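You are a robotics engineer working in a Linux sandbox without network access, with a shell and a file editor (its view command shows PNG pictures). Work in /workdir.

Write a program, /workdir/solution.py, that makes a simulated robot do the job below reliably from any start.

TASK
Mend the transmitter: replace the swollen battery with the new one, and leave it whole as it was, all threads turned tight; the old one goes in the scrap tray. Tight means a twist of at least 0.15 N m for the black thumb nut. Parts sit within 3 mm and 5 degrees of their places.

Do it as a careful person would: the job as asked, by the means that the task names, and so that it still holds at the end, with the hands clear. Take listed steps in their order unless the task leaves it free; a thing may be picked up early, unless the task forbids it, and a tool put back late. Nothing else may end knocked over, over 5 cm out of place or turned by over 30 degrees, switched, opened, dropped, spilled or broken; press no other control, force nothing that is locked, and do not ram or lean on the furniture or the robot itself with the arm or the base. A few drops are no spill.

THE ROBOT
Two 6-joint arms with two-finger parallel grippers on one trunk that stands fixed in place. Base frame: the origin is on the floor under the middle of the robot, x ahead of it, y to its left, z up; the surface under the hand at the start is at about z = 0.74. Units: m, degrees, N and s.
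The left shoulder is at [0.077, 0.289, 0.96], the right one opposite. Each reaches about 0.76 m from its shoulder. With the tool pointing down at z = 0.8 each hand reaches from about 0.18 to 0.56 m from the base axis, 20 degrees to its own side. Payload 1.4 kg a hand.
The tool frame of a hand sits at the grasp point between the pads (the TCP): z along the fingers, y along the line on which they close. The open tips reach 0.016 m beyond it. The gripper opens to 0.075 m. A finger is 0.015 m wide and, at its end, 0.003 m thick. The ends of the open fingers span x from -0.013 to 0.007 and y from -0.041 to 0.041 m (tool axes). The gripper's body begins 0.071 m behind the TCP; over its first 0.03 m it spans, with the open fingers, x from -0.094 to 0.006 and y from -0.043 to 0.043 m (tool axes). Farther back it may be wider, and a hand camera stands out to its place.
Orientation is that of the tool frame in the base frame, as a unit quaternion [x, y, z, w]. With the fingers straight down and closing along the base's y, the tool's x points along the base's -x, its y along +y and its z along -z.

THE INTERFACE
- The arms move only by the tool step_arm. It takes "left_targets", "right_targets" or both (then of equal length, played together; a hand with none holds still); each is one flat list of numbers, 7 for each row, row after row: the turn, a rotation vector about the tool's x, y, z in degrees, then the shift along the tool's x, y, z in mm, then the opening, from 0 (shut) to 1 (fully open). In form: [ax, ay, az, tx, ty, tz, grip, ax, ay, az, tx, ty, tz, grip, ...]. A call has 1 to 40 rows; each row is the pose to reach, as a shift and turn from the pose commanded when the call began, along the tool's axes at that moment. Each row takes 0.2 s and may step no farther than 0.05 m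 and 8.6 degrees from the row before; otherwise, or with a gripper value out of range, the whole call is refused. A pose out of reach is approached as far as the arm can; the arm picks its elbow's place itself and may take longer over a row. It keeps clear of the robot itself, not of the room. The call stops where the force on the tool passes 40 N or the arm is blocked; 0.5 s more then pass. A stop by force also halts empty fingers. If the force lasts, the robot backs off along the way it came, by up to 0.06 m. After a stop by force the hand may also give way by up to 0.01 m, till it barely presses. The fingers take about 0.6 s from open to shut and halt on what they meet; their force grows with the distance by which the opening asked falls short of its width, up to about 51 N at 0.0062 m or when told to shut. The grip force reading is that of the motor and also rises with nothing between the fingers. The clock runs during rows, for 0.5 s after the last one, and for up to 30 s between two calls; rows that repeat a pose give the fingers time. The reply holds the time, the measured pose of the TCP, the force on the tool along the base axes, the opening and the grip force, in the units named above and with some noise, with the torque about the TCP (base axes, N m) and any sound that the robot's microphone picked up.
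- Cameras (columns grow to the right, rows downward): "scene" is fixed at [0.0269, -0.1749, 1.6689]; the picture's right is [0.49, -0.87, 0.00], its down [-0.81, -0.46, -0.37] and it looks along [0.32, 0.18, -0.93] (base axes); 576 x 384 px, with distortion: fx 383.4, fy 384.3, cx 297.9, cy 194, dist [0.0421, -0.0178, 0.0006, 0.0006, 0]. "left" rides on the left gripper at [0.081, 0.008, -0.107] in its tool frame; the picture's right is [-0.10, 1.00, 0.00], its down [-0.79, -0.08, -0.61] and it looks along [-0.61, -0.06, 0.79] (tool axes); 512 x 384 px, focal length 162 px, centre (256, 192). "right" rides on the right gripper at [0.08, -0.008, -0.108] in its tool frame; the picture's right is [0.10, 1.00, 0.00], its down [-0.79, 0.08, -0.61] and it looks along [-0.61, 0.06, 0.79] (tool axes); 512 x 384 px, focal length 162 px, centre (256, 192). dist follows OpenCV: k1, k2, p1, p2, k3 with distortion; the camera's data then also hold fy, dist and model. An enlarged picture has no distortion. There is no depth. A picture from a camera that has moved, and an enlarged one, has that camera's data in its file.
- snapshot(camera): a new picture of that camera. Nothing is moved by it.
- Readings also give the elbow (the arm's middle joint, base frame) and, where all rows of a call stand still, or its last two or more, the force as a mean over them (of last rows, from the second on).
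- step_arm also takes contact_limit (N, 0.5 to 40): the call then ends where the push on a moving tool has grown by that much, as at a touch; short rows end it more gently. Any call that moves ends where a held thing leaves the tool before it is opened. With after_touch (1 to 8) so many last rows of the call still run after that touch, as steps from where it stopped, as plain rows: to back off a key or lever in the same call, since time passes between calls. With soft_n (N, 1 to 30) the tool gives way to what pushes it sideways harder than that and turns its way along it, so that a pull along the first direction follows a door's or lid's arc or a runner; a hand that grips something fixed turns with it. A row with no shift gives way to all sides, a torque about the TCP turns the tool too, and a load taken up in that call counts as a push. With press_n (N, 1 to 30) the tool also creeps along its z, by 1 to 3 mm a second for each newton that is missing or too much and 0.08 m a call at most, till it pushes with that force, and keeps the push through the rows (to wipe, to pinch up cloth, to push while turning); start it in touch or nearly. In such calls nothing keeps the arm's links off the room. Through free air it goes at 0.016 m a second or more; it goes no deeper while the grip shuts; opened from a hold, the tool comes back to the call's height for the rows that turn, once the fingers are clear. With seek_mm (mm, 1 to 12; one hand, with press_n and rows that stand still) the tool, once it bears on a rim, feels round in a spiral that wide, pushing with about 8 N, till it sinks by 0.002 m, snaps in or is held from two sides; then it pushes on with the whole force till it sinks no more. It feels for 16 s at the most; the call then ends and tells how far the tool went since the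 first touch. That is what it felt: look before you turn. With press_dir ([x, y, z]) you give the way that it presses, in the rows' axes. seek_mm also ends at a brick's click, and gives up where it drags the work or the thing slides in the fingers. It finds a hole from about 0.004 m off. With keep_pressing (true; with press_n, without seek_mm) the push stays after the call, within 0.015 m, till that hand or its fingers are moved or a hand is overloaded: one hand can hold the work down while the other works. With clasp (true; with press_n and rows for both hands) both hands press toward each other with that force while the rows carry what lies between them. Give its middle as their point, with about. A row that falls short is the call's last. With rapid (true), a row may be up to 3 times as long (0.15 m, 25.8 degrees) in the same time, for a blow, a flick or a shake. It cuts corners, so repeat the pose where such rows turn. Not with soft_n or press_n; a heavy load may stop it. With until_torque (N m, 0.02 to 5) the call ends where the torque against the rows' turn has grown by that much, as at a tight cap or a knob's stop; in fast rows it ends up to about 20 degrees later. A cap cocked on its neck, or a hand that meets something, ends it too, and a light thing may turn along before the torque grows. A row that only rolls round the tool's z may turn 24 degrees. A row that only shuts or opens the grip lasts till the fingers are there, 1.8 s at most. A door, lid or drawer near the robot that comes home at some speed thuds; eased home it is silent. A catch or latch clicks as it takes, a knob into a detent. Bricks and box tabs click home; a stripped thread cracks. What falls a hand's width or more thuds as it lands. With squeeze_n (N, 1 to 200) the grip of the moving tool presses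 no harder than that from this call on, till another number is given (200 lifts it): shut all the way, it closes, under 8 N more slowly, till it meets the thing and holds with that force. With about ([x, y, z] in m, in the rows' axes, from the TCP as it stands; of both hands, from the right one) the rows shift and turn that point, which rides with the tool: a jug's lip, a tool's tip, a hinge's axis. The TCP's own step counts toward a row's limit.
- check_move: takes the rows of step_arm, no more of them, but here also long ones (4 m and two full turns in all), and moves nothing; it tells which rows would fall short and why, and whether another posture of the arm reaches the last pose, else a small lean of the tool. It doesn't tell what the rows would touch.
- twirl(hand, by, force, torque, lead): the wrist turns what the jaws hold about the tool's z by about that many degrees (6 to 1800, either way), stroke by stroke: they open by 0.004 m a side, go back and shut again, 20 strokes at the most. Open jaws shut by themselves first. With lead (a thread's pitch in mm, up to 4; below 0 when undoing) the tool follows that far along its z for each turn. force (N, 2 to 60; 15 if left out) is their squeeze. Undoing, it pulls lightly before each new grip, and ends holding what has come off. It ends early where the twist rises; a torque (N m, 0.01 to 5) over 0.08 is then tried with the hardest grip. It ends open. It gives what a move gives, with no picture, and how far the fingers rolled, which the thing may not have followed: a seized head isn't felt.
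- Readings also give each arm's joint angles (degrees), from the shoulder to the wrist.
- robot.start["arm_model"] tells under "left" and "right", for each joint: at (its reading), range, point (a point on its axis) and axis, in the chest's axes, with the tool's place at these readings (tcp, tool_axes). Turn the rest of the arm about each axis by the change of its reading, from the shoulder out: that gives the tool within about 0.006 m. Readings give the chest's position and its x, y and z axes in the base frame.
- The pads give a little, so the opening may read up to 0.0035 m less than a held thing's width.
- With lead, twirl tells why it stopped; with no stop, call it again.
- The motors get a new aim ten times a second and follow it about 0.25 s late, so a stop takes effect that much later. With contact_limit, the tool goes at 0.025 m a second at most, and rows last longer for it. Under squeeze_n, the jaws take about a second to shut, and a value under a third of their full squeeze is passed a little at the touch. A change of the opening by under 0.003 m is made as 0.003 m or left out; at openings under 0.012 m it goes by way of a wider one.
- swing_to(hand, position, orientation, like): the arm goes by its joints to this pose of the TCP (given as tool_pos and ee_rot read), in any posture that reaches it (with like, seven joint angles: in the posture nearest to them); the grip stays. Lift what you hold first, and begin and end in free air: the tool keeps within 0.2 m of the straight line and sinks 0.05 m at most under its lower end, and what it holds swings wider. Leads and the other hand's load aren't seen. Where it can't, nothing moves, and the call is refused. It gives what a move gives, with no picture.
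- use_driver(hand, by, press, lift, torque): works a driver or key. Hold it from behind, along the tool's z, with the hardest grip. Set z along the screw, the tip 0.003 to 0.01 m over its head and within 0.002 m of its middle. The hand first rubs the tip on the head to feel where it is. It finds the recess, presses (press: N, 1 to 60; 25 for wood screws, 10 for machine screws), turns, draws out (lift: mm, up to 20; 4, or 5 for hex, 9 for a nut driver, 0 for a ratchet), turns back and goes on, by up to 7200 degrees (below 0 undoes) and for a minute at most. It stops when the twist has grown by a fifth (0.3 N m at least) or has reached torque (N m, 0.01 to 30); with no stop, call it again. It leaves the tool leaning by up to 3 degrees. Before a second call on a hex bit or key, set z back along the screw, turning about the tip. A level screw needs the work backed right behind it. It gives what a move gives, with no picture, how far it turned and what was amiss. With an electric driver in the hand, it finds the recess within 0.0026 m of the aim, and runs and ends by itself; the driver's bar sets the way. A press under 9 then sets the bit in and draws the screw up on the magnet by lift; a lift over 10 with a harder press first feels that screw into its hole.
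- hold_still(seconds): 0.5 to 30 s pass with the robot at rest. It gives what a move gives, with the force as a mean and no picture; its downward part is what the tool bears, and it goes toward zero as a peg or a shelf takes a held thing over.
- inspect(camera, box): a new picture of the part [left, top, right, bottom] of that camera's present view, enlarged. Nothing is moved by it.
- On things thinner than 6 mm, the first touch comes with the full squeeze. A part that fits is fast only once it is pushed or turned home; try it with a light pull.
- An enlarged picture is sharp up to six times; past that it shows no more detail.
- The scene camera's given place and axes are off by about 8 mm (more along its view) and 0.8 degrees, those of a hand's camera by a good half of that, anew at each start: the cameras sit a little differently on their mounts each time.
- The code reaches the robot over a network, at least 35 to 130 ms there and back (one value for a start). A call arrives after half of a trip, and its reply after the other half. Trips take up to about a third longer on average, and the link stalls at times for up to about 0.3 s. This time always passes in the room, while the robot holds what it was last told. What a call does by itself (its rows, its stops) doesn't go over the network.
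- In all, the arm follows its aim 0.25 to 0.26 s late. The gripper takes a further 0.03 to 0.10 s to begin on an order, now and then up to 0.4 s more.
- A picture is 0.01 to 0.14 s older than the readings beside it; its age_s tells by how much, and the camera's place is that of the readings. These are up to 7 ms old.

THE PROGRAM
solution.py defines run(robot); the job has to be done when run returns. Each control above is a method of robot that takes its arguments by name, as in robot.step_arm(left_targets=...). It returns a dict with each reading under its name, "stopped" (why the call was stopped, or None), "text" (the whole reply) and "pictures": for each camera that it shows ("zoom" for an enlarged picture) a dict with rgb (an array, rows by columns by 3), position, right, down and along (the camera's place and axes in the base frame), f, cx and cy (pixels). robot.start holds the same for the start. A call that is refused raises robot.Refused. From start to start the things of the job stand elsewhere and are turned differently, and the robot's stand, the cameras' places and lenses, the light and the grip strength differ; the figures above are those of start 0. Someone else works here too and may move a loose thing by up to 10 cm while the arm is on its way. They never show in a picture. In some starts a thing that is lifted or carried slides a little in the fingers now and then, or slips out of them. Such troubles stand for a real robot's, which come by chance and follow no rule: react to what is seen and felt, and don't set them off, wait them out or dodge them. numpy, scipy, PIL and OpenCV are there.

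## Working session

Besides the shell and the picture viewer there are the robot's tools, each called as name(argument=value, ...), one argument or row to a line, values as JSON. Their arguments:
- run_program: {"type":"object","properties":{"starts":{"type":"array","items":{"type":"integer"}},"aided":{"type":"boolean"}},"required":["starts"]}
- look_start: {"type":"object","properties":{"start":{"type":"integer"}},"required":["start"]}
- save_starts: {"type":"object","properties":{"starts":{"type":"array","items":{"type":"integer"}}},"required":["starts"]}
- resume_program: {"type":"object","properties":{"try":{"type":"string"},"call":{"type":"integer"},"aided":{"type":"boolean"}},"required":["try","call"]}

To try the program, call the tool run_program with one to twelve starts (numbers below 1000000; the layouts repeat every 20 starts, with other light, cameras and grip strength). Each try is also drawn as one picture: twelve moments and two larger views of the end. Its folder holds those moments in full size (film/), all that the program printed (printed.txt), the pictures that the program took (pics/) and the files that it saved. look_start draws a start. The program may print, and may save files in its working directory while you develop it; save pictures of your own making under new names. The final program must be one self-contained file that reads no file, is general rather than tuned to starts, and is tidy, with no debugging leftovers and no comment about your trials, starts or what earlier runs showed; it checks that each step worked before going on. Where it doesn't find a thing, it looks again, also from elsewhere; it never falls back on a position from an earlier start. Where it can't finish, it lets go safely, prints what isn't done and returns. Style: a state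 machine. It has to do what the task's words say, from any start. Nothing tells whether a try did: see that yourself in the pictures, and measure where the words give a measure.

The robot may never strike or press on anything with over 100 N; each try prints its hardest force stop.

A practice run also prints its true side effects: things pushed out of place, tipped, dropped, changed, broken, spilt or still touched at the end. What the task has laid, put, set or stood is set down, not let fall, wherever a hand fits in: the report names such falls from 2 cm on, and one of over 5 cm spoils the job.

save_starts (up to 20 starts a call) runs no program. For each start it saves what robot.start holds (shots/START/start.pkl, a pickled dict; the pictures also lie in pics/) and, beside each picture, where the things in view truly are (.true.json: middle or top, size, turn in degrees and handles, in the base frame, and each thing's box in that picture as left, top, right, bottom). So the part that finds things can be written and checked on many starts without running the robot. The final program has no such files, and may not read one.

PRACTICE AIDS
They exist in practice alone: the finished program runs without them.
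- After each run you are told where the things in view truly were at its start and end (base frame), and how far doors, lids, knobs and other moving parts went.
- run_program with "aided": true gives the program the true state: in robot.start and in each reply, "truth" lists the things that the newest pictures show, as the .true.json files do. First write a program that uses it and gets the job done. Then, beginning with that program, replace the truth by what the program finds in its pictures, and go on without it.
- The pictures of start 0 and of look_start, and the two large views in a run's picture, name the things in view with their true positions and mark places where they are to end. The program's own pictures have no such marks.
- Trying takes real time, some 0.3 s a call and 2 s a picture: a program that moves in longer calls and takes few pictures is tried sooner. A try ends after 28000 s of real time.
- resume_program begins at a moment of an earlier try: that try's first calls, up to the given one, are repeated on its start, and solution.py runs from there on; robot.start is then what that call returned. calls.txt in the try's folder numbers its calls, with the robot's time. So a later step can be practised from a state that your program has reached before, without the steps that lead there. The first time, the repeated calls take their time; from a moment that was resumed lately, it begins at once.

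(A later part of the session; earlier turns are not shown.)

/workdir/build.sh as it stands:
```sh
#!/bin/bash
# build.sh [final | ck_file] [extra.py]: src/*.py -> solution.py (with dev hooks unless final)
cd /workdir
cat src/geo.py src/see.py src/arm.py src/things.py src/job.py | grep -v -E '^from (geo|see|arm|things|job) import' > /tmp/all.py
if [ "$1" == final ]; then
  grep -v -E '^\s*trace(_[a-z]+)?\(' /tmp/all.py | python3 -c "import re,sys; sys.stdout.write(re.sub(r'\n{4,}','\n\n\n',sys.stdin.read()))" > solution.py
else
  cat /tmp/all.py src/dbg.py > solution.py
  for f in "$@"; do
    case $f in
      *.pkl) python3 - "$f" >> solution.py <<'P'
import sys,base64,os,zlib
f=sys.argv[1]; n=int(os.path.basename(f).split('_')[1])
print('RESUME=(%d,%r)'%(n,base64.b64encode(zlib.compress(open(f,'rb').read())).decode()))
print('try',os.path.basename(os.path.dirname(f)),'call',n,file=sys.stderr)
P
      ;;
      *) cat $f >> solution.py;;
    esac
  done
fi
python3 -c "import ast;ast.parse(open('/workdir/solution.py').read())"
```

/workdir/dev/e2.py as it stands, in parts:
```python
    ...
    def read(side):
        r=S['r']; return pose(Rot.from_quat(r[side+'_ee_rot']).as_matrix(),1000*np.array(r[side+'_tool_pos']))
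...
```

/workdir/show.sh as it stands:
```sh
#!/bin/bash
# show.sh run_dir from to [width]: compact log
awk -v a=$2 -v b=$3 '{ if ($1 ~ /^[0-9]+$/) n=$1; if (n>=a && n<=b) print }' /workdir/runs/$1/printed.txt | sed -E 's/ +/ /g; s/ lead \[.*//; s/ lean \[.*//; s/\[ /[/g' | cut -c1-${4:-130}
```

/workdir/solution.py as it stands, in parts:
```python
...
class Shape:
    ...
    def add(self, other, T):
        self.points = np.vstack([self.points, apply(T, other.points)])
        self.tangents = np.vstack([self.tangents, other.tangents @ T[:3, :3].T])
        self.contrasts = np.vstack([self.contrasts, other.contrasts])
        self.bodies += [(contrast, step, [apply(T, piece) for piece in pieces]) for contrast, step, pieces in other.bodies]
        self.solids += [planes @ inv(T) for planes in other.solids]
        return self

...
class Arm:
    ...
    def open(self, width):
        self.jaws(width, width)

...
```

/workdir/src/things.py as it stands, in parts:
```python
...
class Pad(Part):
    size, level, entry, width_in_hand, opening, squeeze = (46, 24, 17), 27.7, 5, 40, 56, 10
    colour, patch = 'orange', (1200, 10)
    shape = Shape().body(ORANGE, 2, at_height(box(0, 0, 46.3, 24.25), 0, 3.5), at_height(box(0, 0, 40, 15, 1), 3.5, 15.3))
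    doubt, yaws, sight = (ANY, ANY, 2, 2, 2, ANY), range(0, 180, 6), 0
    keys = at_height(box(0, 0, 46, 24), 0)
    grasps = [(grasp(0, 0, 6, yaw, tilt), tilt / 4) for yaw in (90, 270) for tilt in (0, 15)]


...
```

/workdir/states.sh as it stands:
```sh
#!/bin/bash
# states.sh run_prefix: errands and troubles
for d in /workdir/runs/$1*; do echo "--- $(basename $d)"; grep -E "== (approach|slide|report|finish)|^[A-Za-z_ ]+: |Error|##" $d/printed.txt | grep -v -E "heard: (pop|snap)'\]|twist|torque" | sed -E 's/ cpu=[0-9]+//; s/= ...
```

run_program(
  starts=[1,9,12,18],
  aided=true,
)

```text
start 1: the program ran to its end; ended at 732 s after 554 calls; force stops 0; side effects: rc keys is still touched; picture: runs/033_start1/film.png
truly, at the start (base frame, m): transmitter housing middle [0.367, 0.253, 0.766], turned -129.0 degrees; screen board middle [0.338, 0.276, 0.774], turned -129.0 degrees; orange key pad middle [0.313, 0.296, 0.776], turned -129.0 degrees; white face plate middle [0.338, 0.276, 0.785], turned -129.0 degrees; new battery middle [0.474, -0.048, 0.749], turned 171.0 degrees; black thumb nut middle [0.346, 0.35, 0.786], turned -129.0 degrees; black thumb nut middle [0.268, 0.253, 0.786], turned -129.0 degrees; blue stick knob middle [0.387, 0.311, 0.79], turned -129.0 degrees; blue stick knob middle [0.314, 0.221, 0.79], turned -129.0 degrees; scrap top [0.335, -0.22, 0.744], turned -90.0 degrees; scrap tray middle [0.335, -0.22, 0.754], turned -90.0 degrees
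truly, at the end (base frame, m): transmitter housing middle [0.361, 0.258, 0.766], turned -126.0 degrees; screen board middle [0.33, 0.28, 0.774], turned -126.0 degrees; orange key pad middle [0.258, 0.147, 0.748], turned -179.0 degrees; white face plate middle [0.418, 0.459, 0.752], turned -29.0 degrees; black thumb nut middle [0.263, 0.46, 0.747], turned -85.0 degrees; black thumb nut middle [0.284, 0.519, 0.747], turned -2.0 degrees; blue stick knob middle [0.281, 0.399, 0.749], turned 4.0 degrees; blue stick knob middle [0.518, 0.344, 0.749], turned -117.0 degrees; swollen battery middle [0.336, -0.232, 0.753], turned -165.0 degrees; scrap top [0.335, -0.221, 0.744], turned -90.0 degrees; scrap tray middle [0.335, -0.221, 0.754], turned -90.0 degrees

start 9: the program ran to its end; ended at 1226 s after 1010 calls; force stops 0; side effects: none; picture: runs/033_start9/film.png
truly, at the start (base frame, m): transmitter housing middle [0.492, 0.048, 0.766], turned -99.0 degrees; screen board middle [0.455, 0.054, 0.774], turned -99.0 degrees; orange key pad middle [0.424, 0.059, 0.776], turned -99.0 degrees; white face plate middle [0.455, 0.054, 0.785], turned -99.0 degrees; new battery middle [0.323, 0.229, 0.749], turned 2.0 degrees; black thumb nut middle [0.425, 0.121, 0.786], turned -99.0 degrees; black thumb nut middle [0.406, -0.002, 0.786], turned -99.0 degrees; blue stick knob middle [0.48, 0.109, 0.79], turned -99.0 degrees; blue stick knob middle [0.462, -0.006, 0.79], turned -99.0 degrees; scrap top [0.335, -0.17, 0.744], turned -90.0 degrees; scrap tray middle [0.335, -0.17, 0.754], turned -90.0 degrees
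truly, at the end (base frame, m): transmitter housing middle [0.496, 0.043, 0.766], turned -100.0 degrees; screen board middle [0.458, 0.05, 0.774], turned -100.0 degrees; orange key pad middle [0.427, 0.055, 0.776], turned 80.0 degrees; white face plate middle [0.459, 0.05, 0.785], turned -100.0 degrees; black thumb nut middle [0.43, 0.117, 0.786], turned -68.0 degrees; black thumb nut middle [0.409, -0.005, 0.786], turned -50.0 degrees; blue stick knob middle [0.484, 0.104, 0.79], turned -126.0 degrees; blue stick knob middle [0.465, -0.011, 0.79], turned -99.0 degrees; swollen battery middle [0.332, -0.173, 0.753], turned -153.0 degrees; scrap top [0.341, -0.168, 0.744], turned -90.0 degrees; scrap tray middle [0.341, -0.168, 0.754], turned -90.0 degrees

start 12: the program ran to its end; ended at 1146 s after 1002 calls; force stops 0; side effects: none; picture: runs/033_start12/film.png
truly, at the start (base frame, m): transmitter housing middle [0.395, 0.196, 0.766], turned -114.0 degrees; screen board middle [0.361, 0.212, 0.774], turned -114.0 degrees; orange key pad middle [0.332, 0.225, 0.776], turned -114.0 degrees; white face plate middle [0.361, 0.212, 0.785], turned -114.0 degrees; new battery middle [0.441, -0.003, 0.749], turned 53.0 degrees; black thumb nut middle [0.35, 0.285, 0.786], turned -114.0 degrees; black thumb nut middle [0.299, 0.172, 0.786], turned -114.0 degrees; blue stick knob middle [0.399, 0.258, 0.79], turned -114.0 degrees; blue stick knob middle [0.351, 0.153, 0.79], turned -114.0 degrees; scrap top [0.285, -0.17, 0.744], turned -90.0 degrees; scrap tray middle [0.285, -0.17, 0.754], turned -90.0 degrees
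truly, at the end (base frame, m): transmitter housing middle [0.388, 0.201, 0.766], turned -115.0 degrees; screen board middle [0.353, 0.217, 0.774], turned -115.0 degrees; orange key pad middle [0.324, 0.231, 0.776], turned -115.0 degrees; white face plate middle [0.354, 0.217, 0.785], turned -115.0 degrees; black thumb nut middle [0.344, 0.29, 0.786], turned -71.0 degrees; black thumb nut middle [0.291, 0.178, 0.786], turned -73.0 degrees; blue stick knob middle [0.393, 0.263, 0.79], turned -110.0 degrees; blue stick knob middle [0.343, 0.158, 0.79], turned -79.0 degrees; swollen battery middle [0.28, -0.169, 0.753], turned -47.0 degrees; scrap top [0.282, -0.167, 0.744], turned -90.0 degrees; scrap tray middle [0.282, -0.167, 0.754], turned -90.0 degrees

start 18: the program ran to its end; ended at 1218 s after 1099 calls; force stops 0; side effects: none; picture: runs/033_start18/film.png
truly, at the start (base frame, m): transmitter housing middle [0.39, 0.302, 0.766], turned -117.0 degrees; screen board middle [0.357, 0.32, 0.774], turned -117.0 degrees; orange key pad middle [0.329, 0.334, 0.776], turned -117.0 degrees; white face plate middle [0.357, 0.32, 0.785], turned -117.0 degrees; new battery middle [0.23, 0.106, 0.749], turned -70.0 degrees; black thumb nut middle [0.35, 0.393, 0.786], turned -117.0 degrees; black thumb nut middle [0.293, 0.283, 0.786], turned -117.0 degrees; blue stick knob middle [0.398, 0.364, 0.79], turned -117.0 degrees; blue stick knob middle [0.345, 0.261, 0.79], turned -117.0 degrees; scrap top [0.285, -0.12, 0.744], turned -90.0 degrees; scrap tray middle [0.285, -0.12, 0.754], turned -90.0 degrees; leaflet middle [0.664, 0.169, 0.873], turned -90.0 degrees
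truly, at the end (base frame, m): transmitter housing middle [0.381, 0.304, 0.766], turned -114.0 degrees; screen board middle [0.346, 0.32, 0.774], turned -114.0 degrees; orange key pad middle [0.317, 0.332, 0.776], turned 66.0 degrees; white face plate middle [0.347, 0.319, 0.785], turned -114.0 degrees; black thumb nut middle [0.335, 0.392, 0.786], turned -95.0 degrees; black thumb nut middle [0.285, 0.279, 0.786], turned -64.0 degrees; blue stick knob middle [0.385, 0.366, 0.79], turned -113.0 degrees; blue stick knob middle [0.338, 0.26, 0.79], turned -75.0 degrees; swollen battery middle [0.283, -0.12, 0.753], turned 166.0 degrees; scrap top [0.285, -0.12, 0.744], turned -90.0 degrees; scrap tray middle [0.285, -0.12, 0.754], turned -90.0 degrees
```

```bash
cd /workdir; ./states.sh 033 110 | grep -v '^$' | cut -c1-420; grep -E "fit key|seating key|== |truth orange|^[a-z_]+: |##" runs/033_start1/printed.txt | awk '/^ *[0-9]+/{n=$1} n>430' | sed -E 's/ +/ /g; s/ lean.*//; s/ cpu=[0-9]+//; s/ d \[.* at / /' | awk '/ fit /{if($1==l) next; l=$1} {print}' | cut -c1-120 | tail -42
```

```text
--- 033_start1
 26 t=44 knob table; 52 t=75 knob table; 78 t=107 nut table; 173 t=252 nut table; 251 t=379 plate table; 271 t=409 pad table;
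   pick: the fingers have missed the pad
 284 t=427 pad table; 303 t=447 board table; 322 t=470 swollen tray; 349 t=502 new seat; 402 t=547 new seat; 420 t=565 board seat; 472 t=605 pad seat; 477 t=607 pad table;
   pick: the fingers have missed the pad
 499 t=640 pad table;
   pick: the fingers have missed the pad
 525 t=686 pad table;
   pick: the fingers have missed the pad
 543 t=713 pad table;
   pick: the fingers have missed the pad
--- 033_start12
 25 t=39 knob table; 50 t=67 knob table; 76 t=96 nut table; 155 t=222 nut table; 240 t=357 plate table; 258 t=382 pad table; 276 t=406 board table; 293 t=430 swollen tray;
   pry: the swollen does not come out
 313 t=455 swollen tray; 336 t=478 new table; 357 t=517 new seat; 400 t=554 new seat; 415 t=569 board seat; 471 t=611 pad seat; 476 t=614 pad seat; 544 t=671 plate seat; 612 t=724 nut seat; 673 t=767 nut seat; 752 t=893 nut seat; 806 t=936 nut seat; 881 t=1046 knob seat; 927 t=1081 knob seat; 943 t=1096 knob seat;
   1000 == finish t=1140 knob seat
   1002 == report t=1146 knob seat
--- 033_start18
 27 t=42 knob table; 52 t=70 knob table; 75 t=92 nut table; 159 t=224 nut table; 230 t=341 plate table; 250 t=371 pad table;
   pick: the fingers have missed the pad
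 264 t=390 pad table; 288 t=418 board table; 309 t=445 swollen tray; 337 t=477 new seat;
    347 ## step_arm ['stopped in row 5 (left hand): the held thing left the tool; the commanded pose is now the m
   carry: the new has left the fingers
 355 t=501 new seat; 400 t=535 new seat; 419 t=555 board seat; 475 t=598 pad seat; 480 t=600 pad seat; 485 t=610 pad seat;
   pick: the fingers have missed the pad
 507 t=643 pad seat;
   pick: the fingers have missed the pad
 529 t=672 pad seat; 578 t=713 plate seat; 726 t=806 nut seat; 776 t=847 nut seat; 853 t=970 nut seat; 903 t=1005 nut seat; 974 t=1112 knob seat;1026 t=1152 knob seat;1043 t=1168 knob seat;
   1097 == finish t=1210 knob seat
   1099 == report t=1218 knob seat
--- 033_start9
    26 == slide t=46 None
 42 t=66 knob table; 68 t=99 knob table; 96 t=137 nut table; 166 t=253 nut table; 246 t=392 plate table; 265 t=421 pad table;
   pick: the fingers have missed the pad
 279 t=440 pad table; 298 t=462 board table; 317 t=486 swollen tray; 348 t=527 new seat; 392 t=574 new seat; 408 t=592 board seat; 453 t=628 pad seat; 458 t=631 pad table; 478 t=660 pad seat; 525 t=706 plate seat; 591 t=759 nut seat; 637 t=799 nut seat; 707 t=909 nut seat; 752 t=945 nut seat; 831 t=1070 knob seat; 901 t=1119 knob seat; 918 t=1141 knob seat;
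    996 == slide t=1205 knob seat
   1008 == finish t=1218 knob seat
   1010 == report t=1226 knob seat
 472 == plan t=605 screen board seat
 472 == approach t=605 key pad seat
 474 fit key pad q=0.21 [315.2 296.0 765.5 y-127.8 t0.1]
 475 fit key pad q=0.22 [313.1 294.9 767.6 y-129.4 t0.1]
 477 fit key pad q=0.81 [251.2 148.8 739.1 y179.9 t0.3]
 477 == plan t=607 key pad seat
 477 == approach t=607 key pad table
 479 fit key pad q=0.84 [256.4 140.8 738.4 y-0.2 t0.3]
 479 == pick t=614 key pad table
 481 fit key pad q=0.93 [256.0 141.3 739.0 y-0.0 t0.2]
pick: the fingers have missed the key pad
 490 == recover t=625 key pad table
 494 == find t=634 key pad table
 496 fit key pad q=0.85 [248.9 148.7 740.2 y0.3 t0.4]
 499 fit key pad q=0.93 [255.5 144.3 738.6 y-0.1 t0.4]
 499 == plan t=640 key pad table
 499 == approach t=640 key pad table
 502 fit key pad q=0.93 [259.4 141.0 740.1 y3.0 t0.2]
 502 == pick t=652 key pad table
 504 fit key pad q=0.93 [261.4 139.7 740.7 y2.6 t0.2]
pick: the fingers have missed the key pad
 515 == recover t=666 key pad table
 520 == find t=678 key pad table
 522 fit key pad q=0.84 [249.2 147.4 740.2 y-180.0 t0.6]
 525 fit key pad q=0.96 [255.8 144.1 738.8 y0.0 t0.3]
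 525 == plan t=686 key pad table
 525 == approach t=686 key pad table
 527 fit key pad q=0.85 [256.1 141.4 739.5 y0.1 t0.5]
 527 == pick t=690 key pad table
 529 fit key pad q=0.88 [255.7 141.0 740.1 y0.1 t0.5]
pick: the fingers have missed the key pad
 534 == recover t=697 key pad table
 538 == find t=705 key pad table
 540 fit key pad q=0.83 [249.8 148.4 740.5 y-179.9 t0.6]
 543 fit key pad q=0.96 [255.6 144.1 738.4 y-0.3 t0.3]
 543 == plan t=713 key pad table
 543 == approach t=713 key pad table
 546 fit key pad q=0.93 [260.0 140.6 739.8 y2.8 t0.3]
 546 == pick t=725 key pad table
 548 fit key pad q=0.93 [261.8 139.7 740.9 y2.4 t0.4]
pick: the fingers have missed the key pad
 554 == recover t=732 key pad table
```

```bash
cd /workdir && for s in 1 9 18; do grep -B3 "missed the key pad" runs/033_start$s/printed.txt | grep " \. " | sed -E 's/.* w/w/; s/ lead.*//' | tr '\n' ' '; echo; done; for s in 1 9 12 18; do grep -A3 "== lift.*key pad" runs/033_start$s/printed.txt | grep " \. " | sed -E 's/.* w/w/; s/ lead.*//' | tr '\n' ' '; echo; done; ./show.sh 033_start12 293 307 140 | head -30; grep -h "== plan" -A0 runs/033_start18/printed.txt | head -0; ./show.sh 033_start18 578 726 140 | grep -E "dipped|sunk|seating|==" | head -20
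```

```text
w45.2 w45.2 w45.2 w45.2 w45.2 w45.2 w45.2 w45.2 w45.2 w45.6 w45.6 w45.6 w45.4 w45.4 w45.4 
w45.5 w45.5 w45.5 
w45.1 w45.1 w45.1 w45.4 w45.4 w45.4 w45.6 w45.6 w45.6 
w40.6 
w40.9 w40.5 w40.7 
w40.6 w40.6 
w40.6 w40.3 
 293 fit screen board q=0.99 d [-1.6 -0.7 1. ] [-0.2 0.4 0.1] at [278.0 440.0 741.2 y-29.9 t0.8]
 293 == plan t=430 cpu=21 screen board table
 293 plan swollen battery tray 14.82 left [0.0 3.3 21.9 y-90.0 t12.0] tray
 293 == approach t=430 cpu=21 swollen battery tray
 294 . l t436 [364.7 207.0 809.4 y157.7 t11.7] F [-0.1 0.7 1.8] Mz -0.01 w52.2
 295 fit transmitter q=0.97 d [-0.1 -1. -0.7] [0.3 -0.5 -0.4] at [352.4 213.1 739.3 y-112.9 t0.5]
 295 == pry t=436 cpu=22 swollen battery tray
 296 . l t437 [354.6 211.1 788.7 y157.2 t12.0] F [0.8 0.2 -0.8] Mz 0.01 w52.2
 297 fit transmitter q=0.97 d [-0.9 -0.4 -0.5] [-0.1 -0. 0.3] at [352.3 214.7 739.5 y-112.6 t0.1]
 298 . l t438 [354.9 212.8 788.9 y157.3 t11.9] F [0.7 0.2 0.8] Mz 0.0 w52.2
 299 . l t440 [351.8 214.3 765.0 y157.2 t12.0] F [0.2 -0.4 0.2] Mz 0.04 w52.2
 300 . l t441 [351.8 214.3 765.0 y157.2 t12.0] F [-0.4 -0.5 0.7] Mz -0.02 w52.2
 301 . l t442 [351.2 215.7 763.7 y157.5 t12.0] F [-0.4 0.1 1.3] Mz 0.03 w52.2
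 302 . l t443 [350.7 215.4 762.1 y157.4 t12.0] F [-0.9 -0.1 3.8] Mz -0.01 w52.2
 303 . l t444 [350.8 215.7 762.0 y157.5 t12.0] F [-1.5 -1.1 4.3] Mz -0.02 w52.2
 304 . l t445 [350.9 215.3 761.7 y157.4 t12.0] F [-1.1 -0.4 6.2] Mz -0.05 w52.2
 305 . l t446 [350.9 215.7 762.4 y157.5 t12.0] F [1.9 -1.3 3.5] Mz -0.04 w35.7
 306 . l t447 [352.0 215.6 762.1 y157.5 t9.0] F [3.1 -2.3 2.4] Mz -0.03 w35.7
 307 . l t448 [351.7 216.0 762.6 y157.6 t5.1] F [3.5 -0.6 1.8] Mz 0.03 w35.7
 578 seating key pad [0.3 -0.3 -0.3] [0.1 -0. 0.3]
 578 == plan t=713 cpu=43 key pad seat
 578 == approach t=713 cpu=43 face plate seat
 580 == pick t=719 cpu=44 face plate seat
 587 == lift t=726 cpu=44 face plate seat
 589 == carry t=728 cpu=44 face plate seat
 592 == insert t=734 cpu=44 face plate seat
 620 dipped [-0.7 1.3 19.4 y0.1 t0.7] [1.5 2.2]
 647 dipped [-0.7 0.8 18.2 y0.4 t1.7] [0.5 2.1]
 677 dipped [-1.0 1.6 20.2 y-0.0 t0.2] [2.4 2.3]
 708 dipped [0.4 -1.5 13.8 y-0.0 t1.0] [-4. -3.1]
 715 sunk [1.0 -0.1 6.9 y-0.1 t0.1]
 722 sunk [0.9 -0.7 2.6 y0.1 t0.2]
 723 == release t=803 cpu=49 face plate seat
 726 seating face plate [0.2 2.1 4.4] [3.7 -0.4 -0. ]
 726 == plan t=806 cpu=49 face plate seat
 726 == approach t=806 cpu=49 thumb nut seat
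```

```bash
cd /workdir && sed -i "s/(46, 24, 17), 27.7, 5, 40, 56, 10/(46, 24, 17), 27.7, 5, 42.9, 56, 10/" src/things.py && ./show.sh 033_start12 305 331 140 | grep -v fit | head -34; echo; for d in runs/027* runs/03[023]*; do awk '/== pry/{p=1;n=0;name=$5$6;next} p&&/ \. /{n++; if($0~/w(35|36|23|22|24)\./) m++} p&&/pop/{printf "%s:%d ", substr(name,1,2), m; p=0; m=0} p&&/==/{printf "FAIL "; p=0;m=0}' <(sed -E 's/cpu=[0-9]+ //' $d/printed.txt); echo -n "| "; done
```

```text
 305 . l t446 [350.9 215.7 762.4 y157.5 t12.0] F [1.9 -1.3 3.5] Mz -0.04 w35.7
 306 . l t447 [352.0 215.6 762.1 y157.5 t9.0] F [3.1 -2.3 2.4] Mz -0.03 w35.7
 307 . l t448 [351.7 216.0 762.6 y157.6 t5.1] F [3.5 -0.6 1.8] Mz 0.03 w35.7
 308 . l t449 [350.9 216.1 763.1 y157.7 t0.4] F [2.4 -0.7 2.1] Mz 0.01 w35.7
 309 . l t450 [350.0 216.5 764.7 y157.6 t5.4] F [2.2 -0.4 2.7] Mz 0.05 w35.7
pry: the swollen battery does not come out
 309 == recover t=450 cpu=22 swollen battery tray
 310 . l t451 [348.7 216.8 763.7 y157.7 t5.3] F [-1.1 -0.3 0.3] Mz -0.03 w47.6
 311 . l t453 [348.9 217.3 842.3 y157.7 t5.0] F [-0.5 -0.8 -0.2] Mz 0.02 w47.6
 312 . l t455 [375.1 207.7 866.8 y163.8 t0.4] F [-1.9 0.2 0. ] Mz -0.04 w47.6
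 313 == plan t=455 cpu=22 swollen battery tray
 313 plan swollen battery tray 14.61 left [0.0 3.3 21.9 y-90.0 t12.0] tray
 313 == approach t=455 cpu=22 swollen battery tray
 314 . l t457 [364.6 209.2 808.3 y157.7 t11.8] F [-0.5 0.8 0.6] Mz 0.03 w51.6
 315 == pry t=457 cpu=22 swollen battery tray
 316 . l t459 [355.3 212.6 789.2 y157.2 t12.1] F [-1.4 0.3 0.9] Mz 0.04 w51.6
 318 . l t460 [351.9 215.2 764.9 y157.2 t12.1] F [0.4 0. 1.1] Mz 0.03 w51.6
 319 . l t462 [350.9 213.5 764.3 y157.2 t12.3] F [0.5 -0.1 0.6] Mz -0.02 w51.6
 320 . l t462 [350.0 213.6 761.8 y157.2 t12.5] F [-1.4 0.4 1.8] Mz -0.01 w51.6
 321 . l t463 [350.2 214.1 761.5 y157.3 t12.5] F [0.6 0.7 3. ] Mz 0.02 w51.6
 322 . l t464 [350.2 213.3 761.3 y157.2 t12.4] F [-0.8 1.6 4.9] Mz -0.01 w51.6
 323 ## step_arm ['heard: pop']
 323 . l t465 [350.2 213.9 761.6 y157.1 t12.5] F [-0.6 0.9 1.2] Mz 0.0 w35.7
 324 . l t466 [350.0 213.5 762.9 y157.2 t12.6] F [1.7 0.7 -1.3] Mz -0.03 w35.7
 324 == lift t=466 cpu=23 swollen battery tray
 325 . l t468 [350.0 213.1 774.3 y157.1 t12.6] F [0.4 -0.4 -1.9] Mz -0.01 w35.7
 327 == carry t=468 cpu=23 swollen battery tray
 328 . l t473 [269.8 -168.9 792.8 y-134.8 t12.6] F [0.5 0.6 0.4] Mz -0.01 w35.7
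 330 == set_down t=473 cpu=23 swollen battery tray
 331 . l t475 [278.1 -178.1 766.3 y-135.0 t13.0] F [0.3 -1. -1.3] Mz 0.0 w35.7

st:1 st:1 sw:1 | st:1 st:0 sw:2 | st:1 st:1 sw:4 | st:1 st:1 sw:0 | st:1 st:1 sw:2 | st:1 st:1 sw:2 | st:1 st:1 sw:0 | st:1 st:1 sw:4 | st:1 st:0 sw:2 | st:1 st:1 sw:2 | st:1 st:1 sw:1 | st:0 st:1 sw:3 | st:1 st:1 sw:0 | st:1 st:1 | st:1 st:1 | st:1 st:1 sw:1 | st:1 st:1 sw:2 | st:1 st:1 sw:0 | st:1 st:1 sw:2 | st:1 st:1 | st:1 st:1 sw:0 | st:0 st:1 sw:2 | st:1 st:1 sw:2 | st:1 st:1 sw:2 | st:1 st:1 sw:1 | st:1 st:1 sw:0 | st:1 st:1 sw:1 | st:1 st:1 sw:2 | st:1 st:1 sw:2 | st:1 st:1 sw:1 | st:1 st:1 sw:1 | st:1 st:1 FAIL sw:0 | st:1 st:1 sw:4 | st:1 st:1 sw:2 | 
```

```bash
cd /workdir && cp -r src bak/src_034 && ./build.sh final && wc solution.py && grep -n -i -E "trace|Dev\b|truth|debug|pickle|open\(|imwrite|start [0-9]|trial" solution.py; python3 -m pyflakes solution.py 2>&1 | head; python3 - <<'EOF'
import ast,re,collections
src=open('/workdir/solution.py').read(); t=ast.parse(src)
names=collections.Counter(re.findall(r'[A-Za-z_]\w*',src))
defs=set()
for n in ast.walk(t):
    if isinstance(n,(ast.FunctionDef,ast.ClassDef)): defs.add(n.name)
    if isinstance(n,ast.Name) and isinstance(n.ctx,ast.Store): defs.add(n.id)
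    if isinstance(n,ast.Attribute) and isinstance(n.ctx,ast.Store): defs.add(n.attr)
    if isinstance(n,ast.arg): defs.add(n.arg)
print('used once:',[d for d in defs if names[d]==1])
for f in ast.walk(t):
    if isinstance(f,ast.FunctionDef):
        st={n.id for n in ast.walk(f) if isinstance(n,ast.Name) and isinstance(n.ctx,ast.Store)}|{a.arg for a in f.args.args}
        ld={n.id for n in ast.walk(f) if isinstance(n,ast.Name) and isinstance(n.ctx,ast.Load)}
        u=st-ld-{'_','self'}
        if u: print(f.name,'unused',u)
print('long lines',sorted(((len(l),i+1) for i,l in enumerate(src.splitlines()) if len(l)>140),reverse=True))
EOF
```

```text
 1752 10914 86537 solution.py
638:    def open(self, width):
1343:        arm.open(body.opening)
1359:        arm.open(min(OPEN, arm.width + 12))
1375:            arm.open(min(OPEN, max(arm.grip, arm.width + 12, 50 * lost)))
1534:        arm.open(nut.opening)
1664:        arm.open(part.opening)
1713:        arm.open(nut.opening)
1727:        arm.open(nut.opening)
python3.13: No module named pyflakes
used once: []
is_itself unused {'seen', 'view'}
spots unused {'z'}
long lines [(174, 1301), (160, 1232), (160, 608), (155, 853), (153, 564), (149, 1225), (146, 1547), (146, 406), (144, 875), (143, 576), (142, 922), (142, 852), (142, 584)]
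```

```bash
cd /workdir && cat build.sh && wc -l src/*.py solution.py && awk 'length>140 {print FILENAME": "FNR": "length}' src/*.py
```

```text
#!/bin/bash
# build.sh [final | ck_file] [extra.py]: src/*.py -> solution.py (with dev hooks unless final)
cd /workdir
cat src/geo.py src/see.py src/arm.py src/things.py src/job.py | grep -v -E '^from (geo|see|arm|things|job) import' > /tmp/all.py
if [ "$1" == final ]; then
  grep -v -E '^\s*trace(_[a-z]+)?\(' /tmp/all.py | python3 -c "import re,sys; sys.stdout.write(re.sub(r'\n{4,}','\n\n\n',sys.stdin.read()))" > solution.py
else
  cat /tmp/all.py src/dbg.py > solution.py
  for f in "$@"; do
    case $f in
      *.pkl) python3 - "$f" >> solution.py <<'P'
import sys,base64,os,zlib
f=sys.argv[1]; n=int(os.path.basename(f).split('_')[1])
print('RESUME=(%d,%r)'%(n,base64.b64encode(zlib.compress(open(f,'rb').read())).decode()))
print('try',os.path.basename(os.path.dirname(f)),'call',n,file=sys.stderr)
P
      ;;
      *) cat $f >> solution.py;;
    esac
  done
fi
python3 -c "import ast;ast.parse(open('/workdir/solution.py').read())"
   347 src/arm.py
    99 src/dbg.py
   112 src/geo.py
   828 src/job.py
   220 src/see.py
   274 src/things.py
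  1752 solution.py
  3632 total
src/arm.py: 76: 146
src/arm.py: 235: 153
src/arm.py: 247: 143
src/arm.py: 255: 142
src/arm.py: 279: 160
src/dbg.py: 7: 161
src/dbg.py: 14: 232
src/dbg.py: 23: 161
src/dbg.py: 28: 142
src/dbg.py: 31: 209
src/dbg.py: 47: 163
src/dbg.py: 82: 145
src/dbg.py: 87: 145
src/job.py: 281: 149
src/job.py: 288: 160
src/job.py: 362: 174
src/job.py: 611: 146
src/things.py: 178: 142
src/things.py: 179: 155
src/things.py: 201: 144
src/things.py: 248: 142
```

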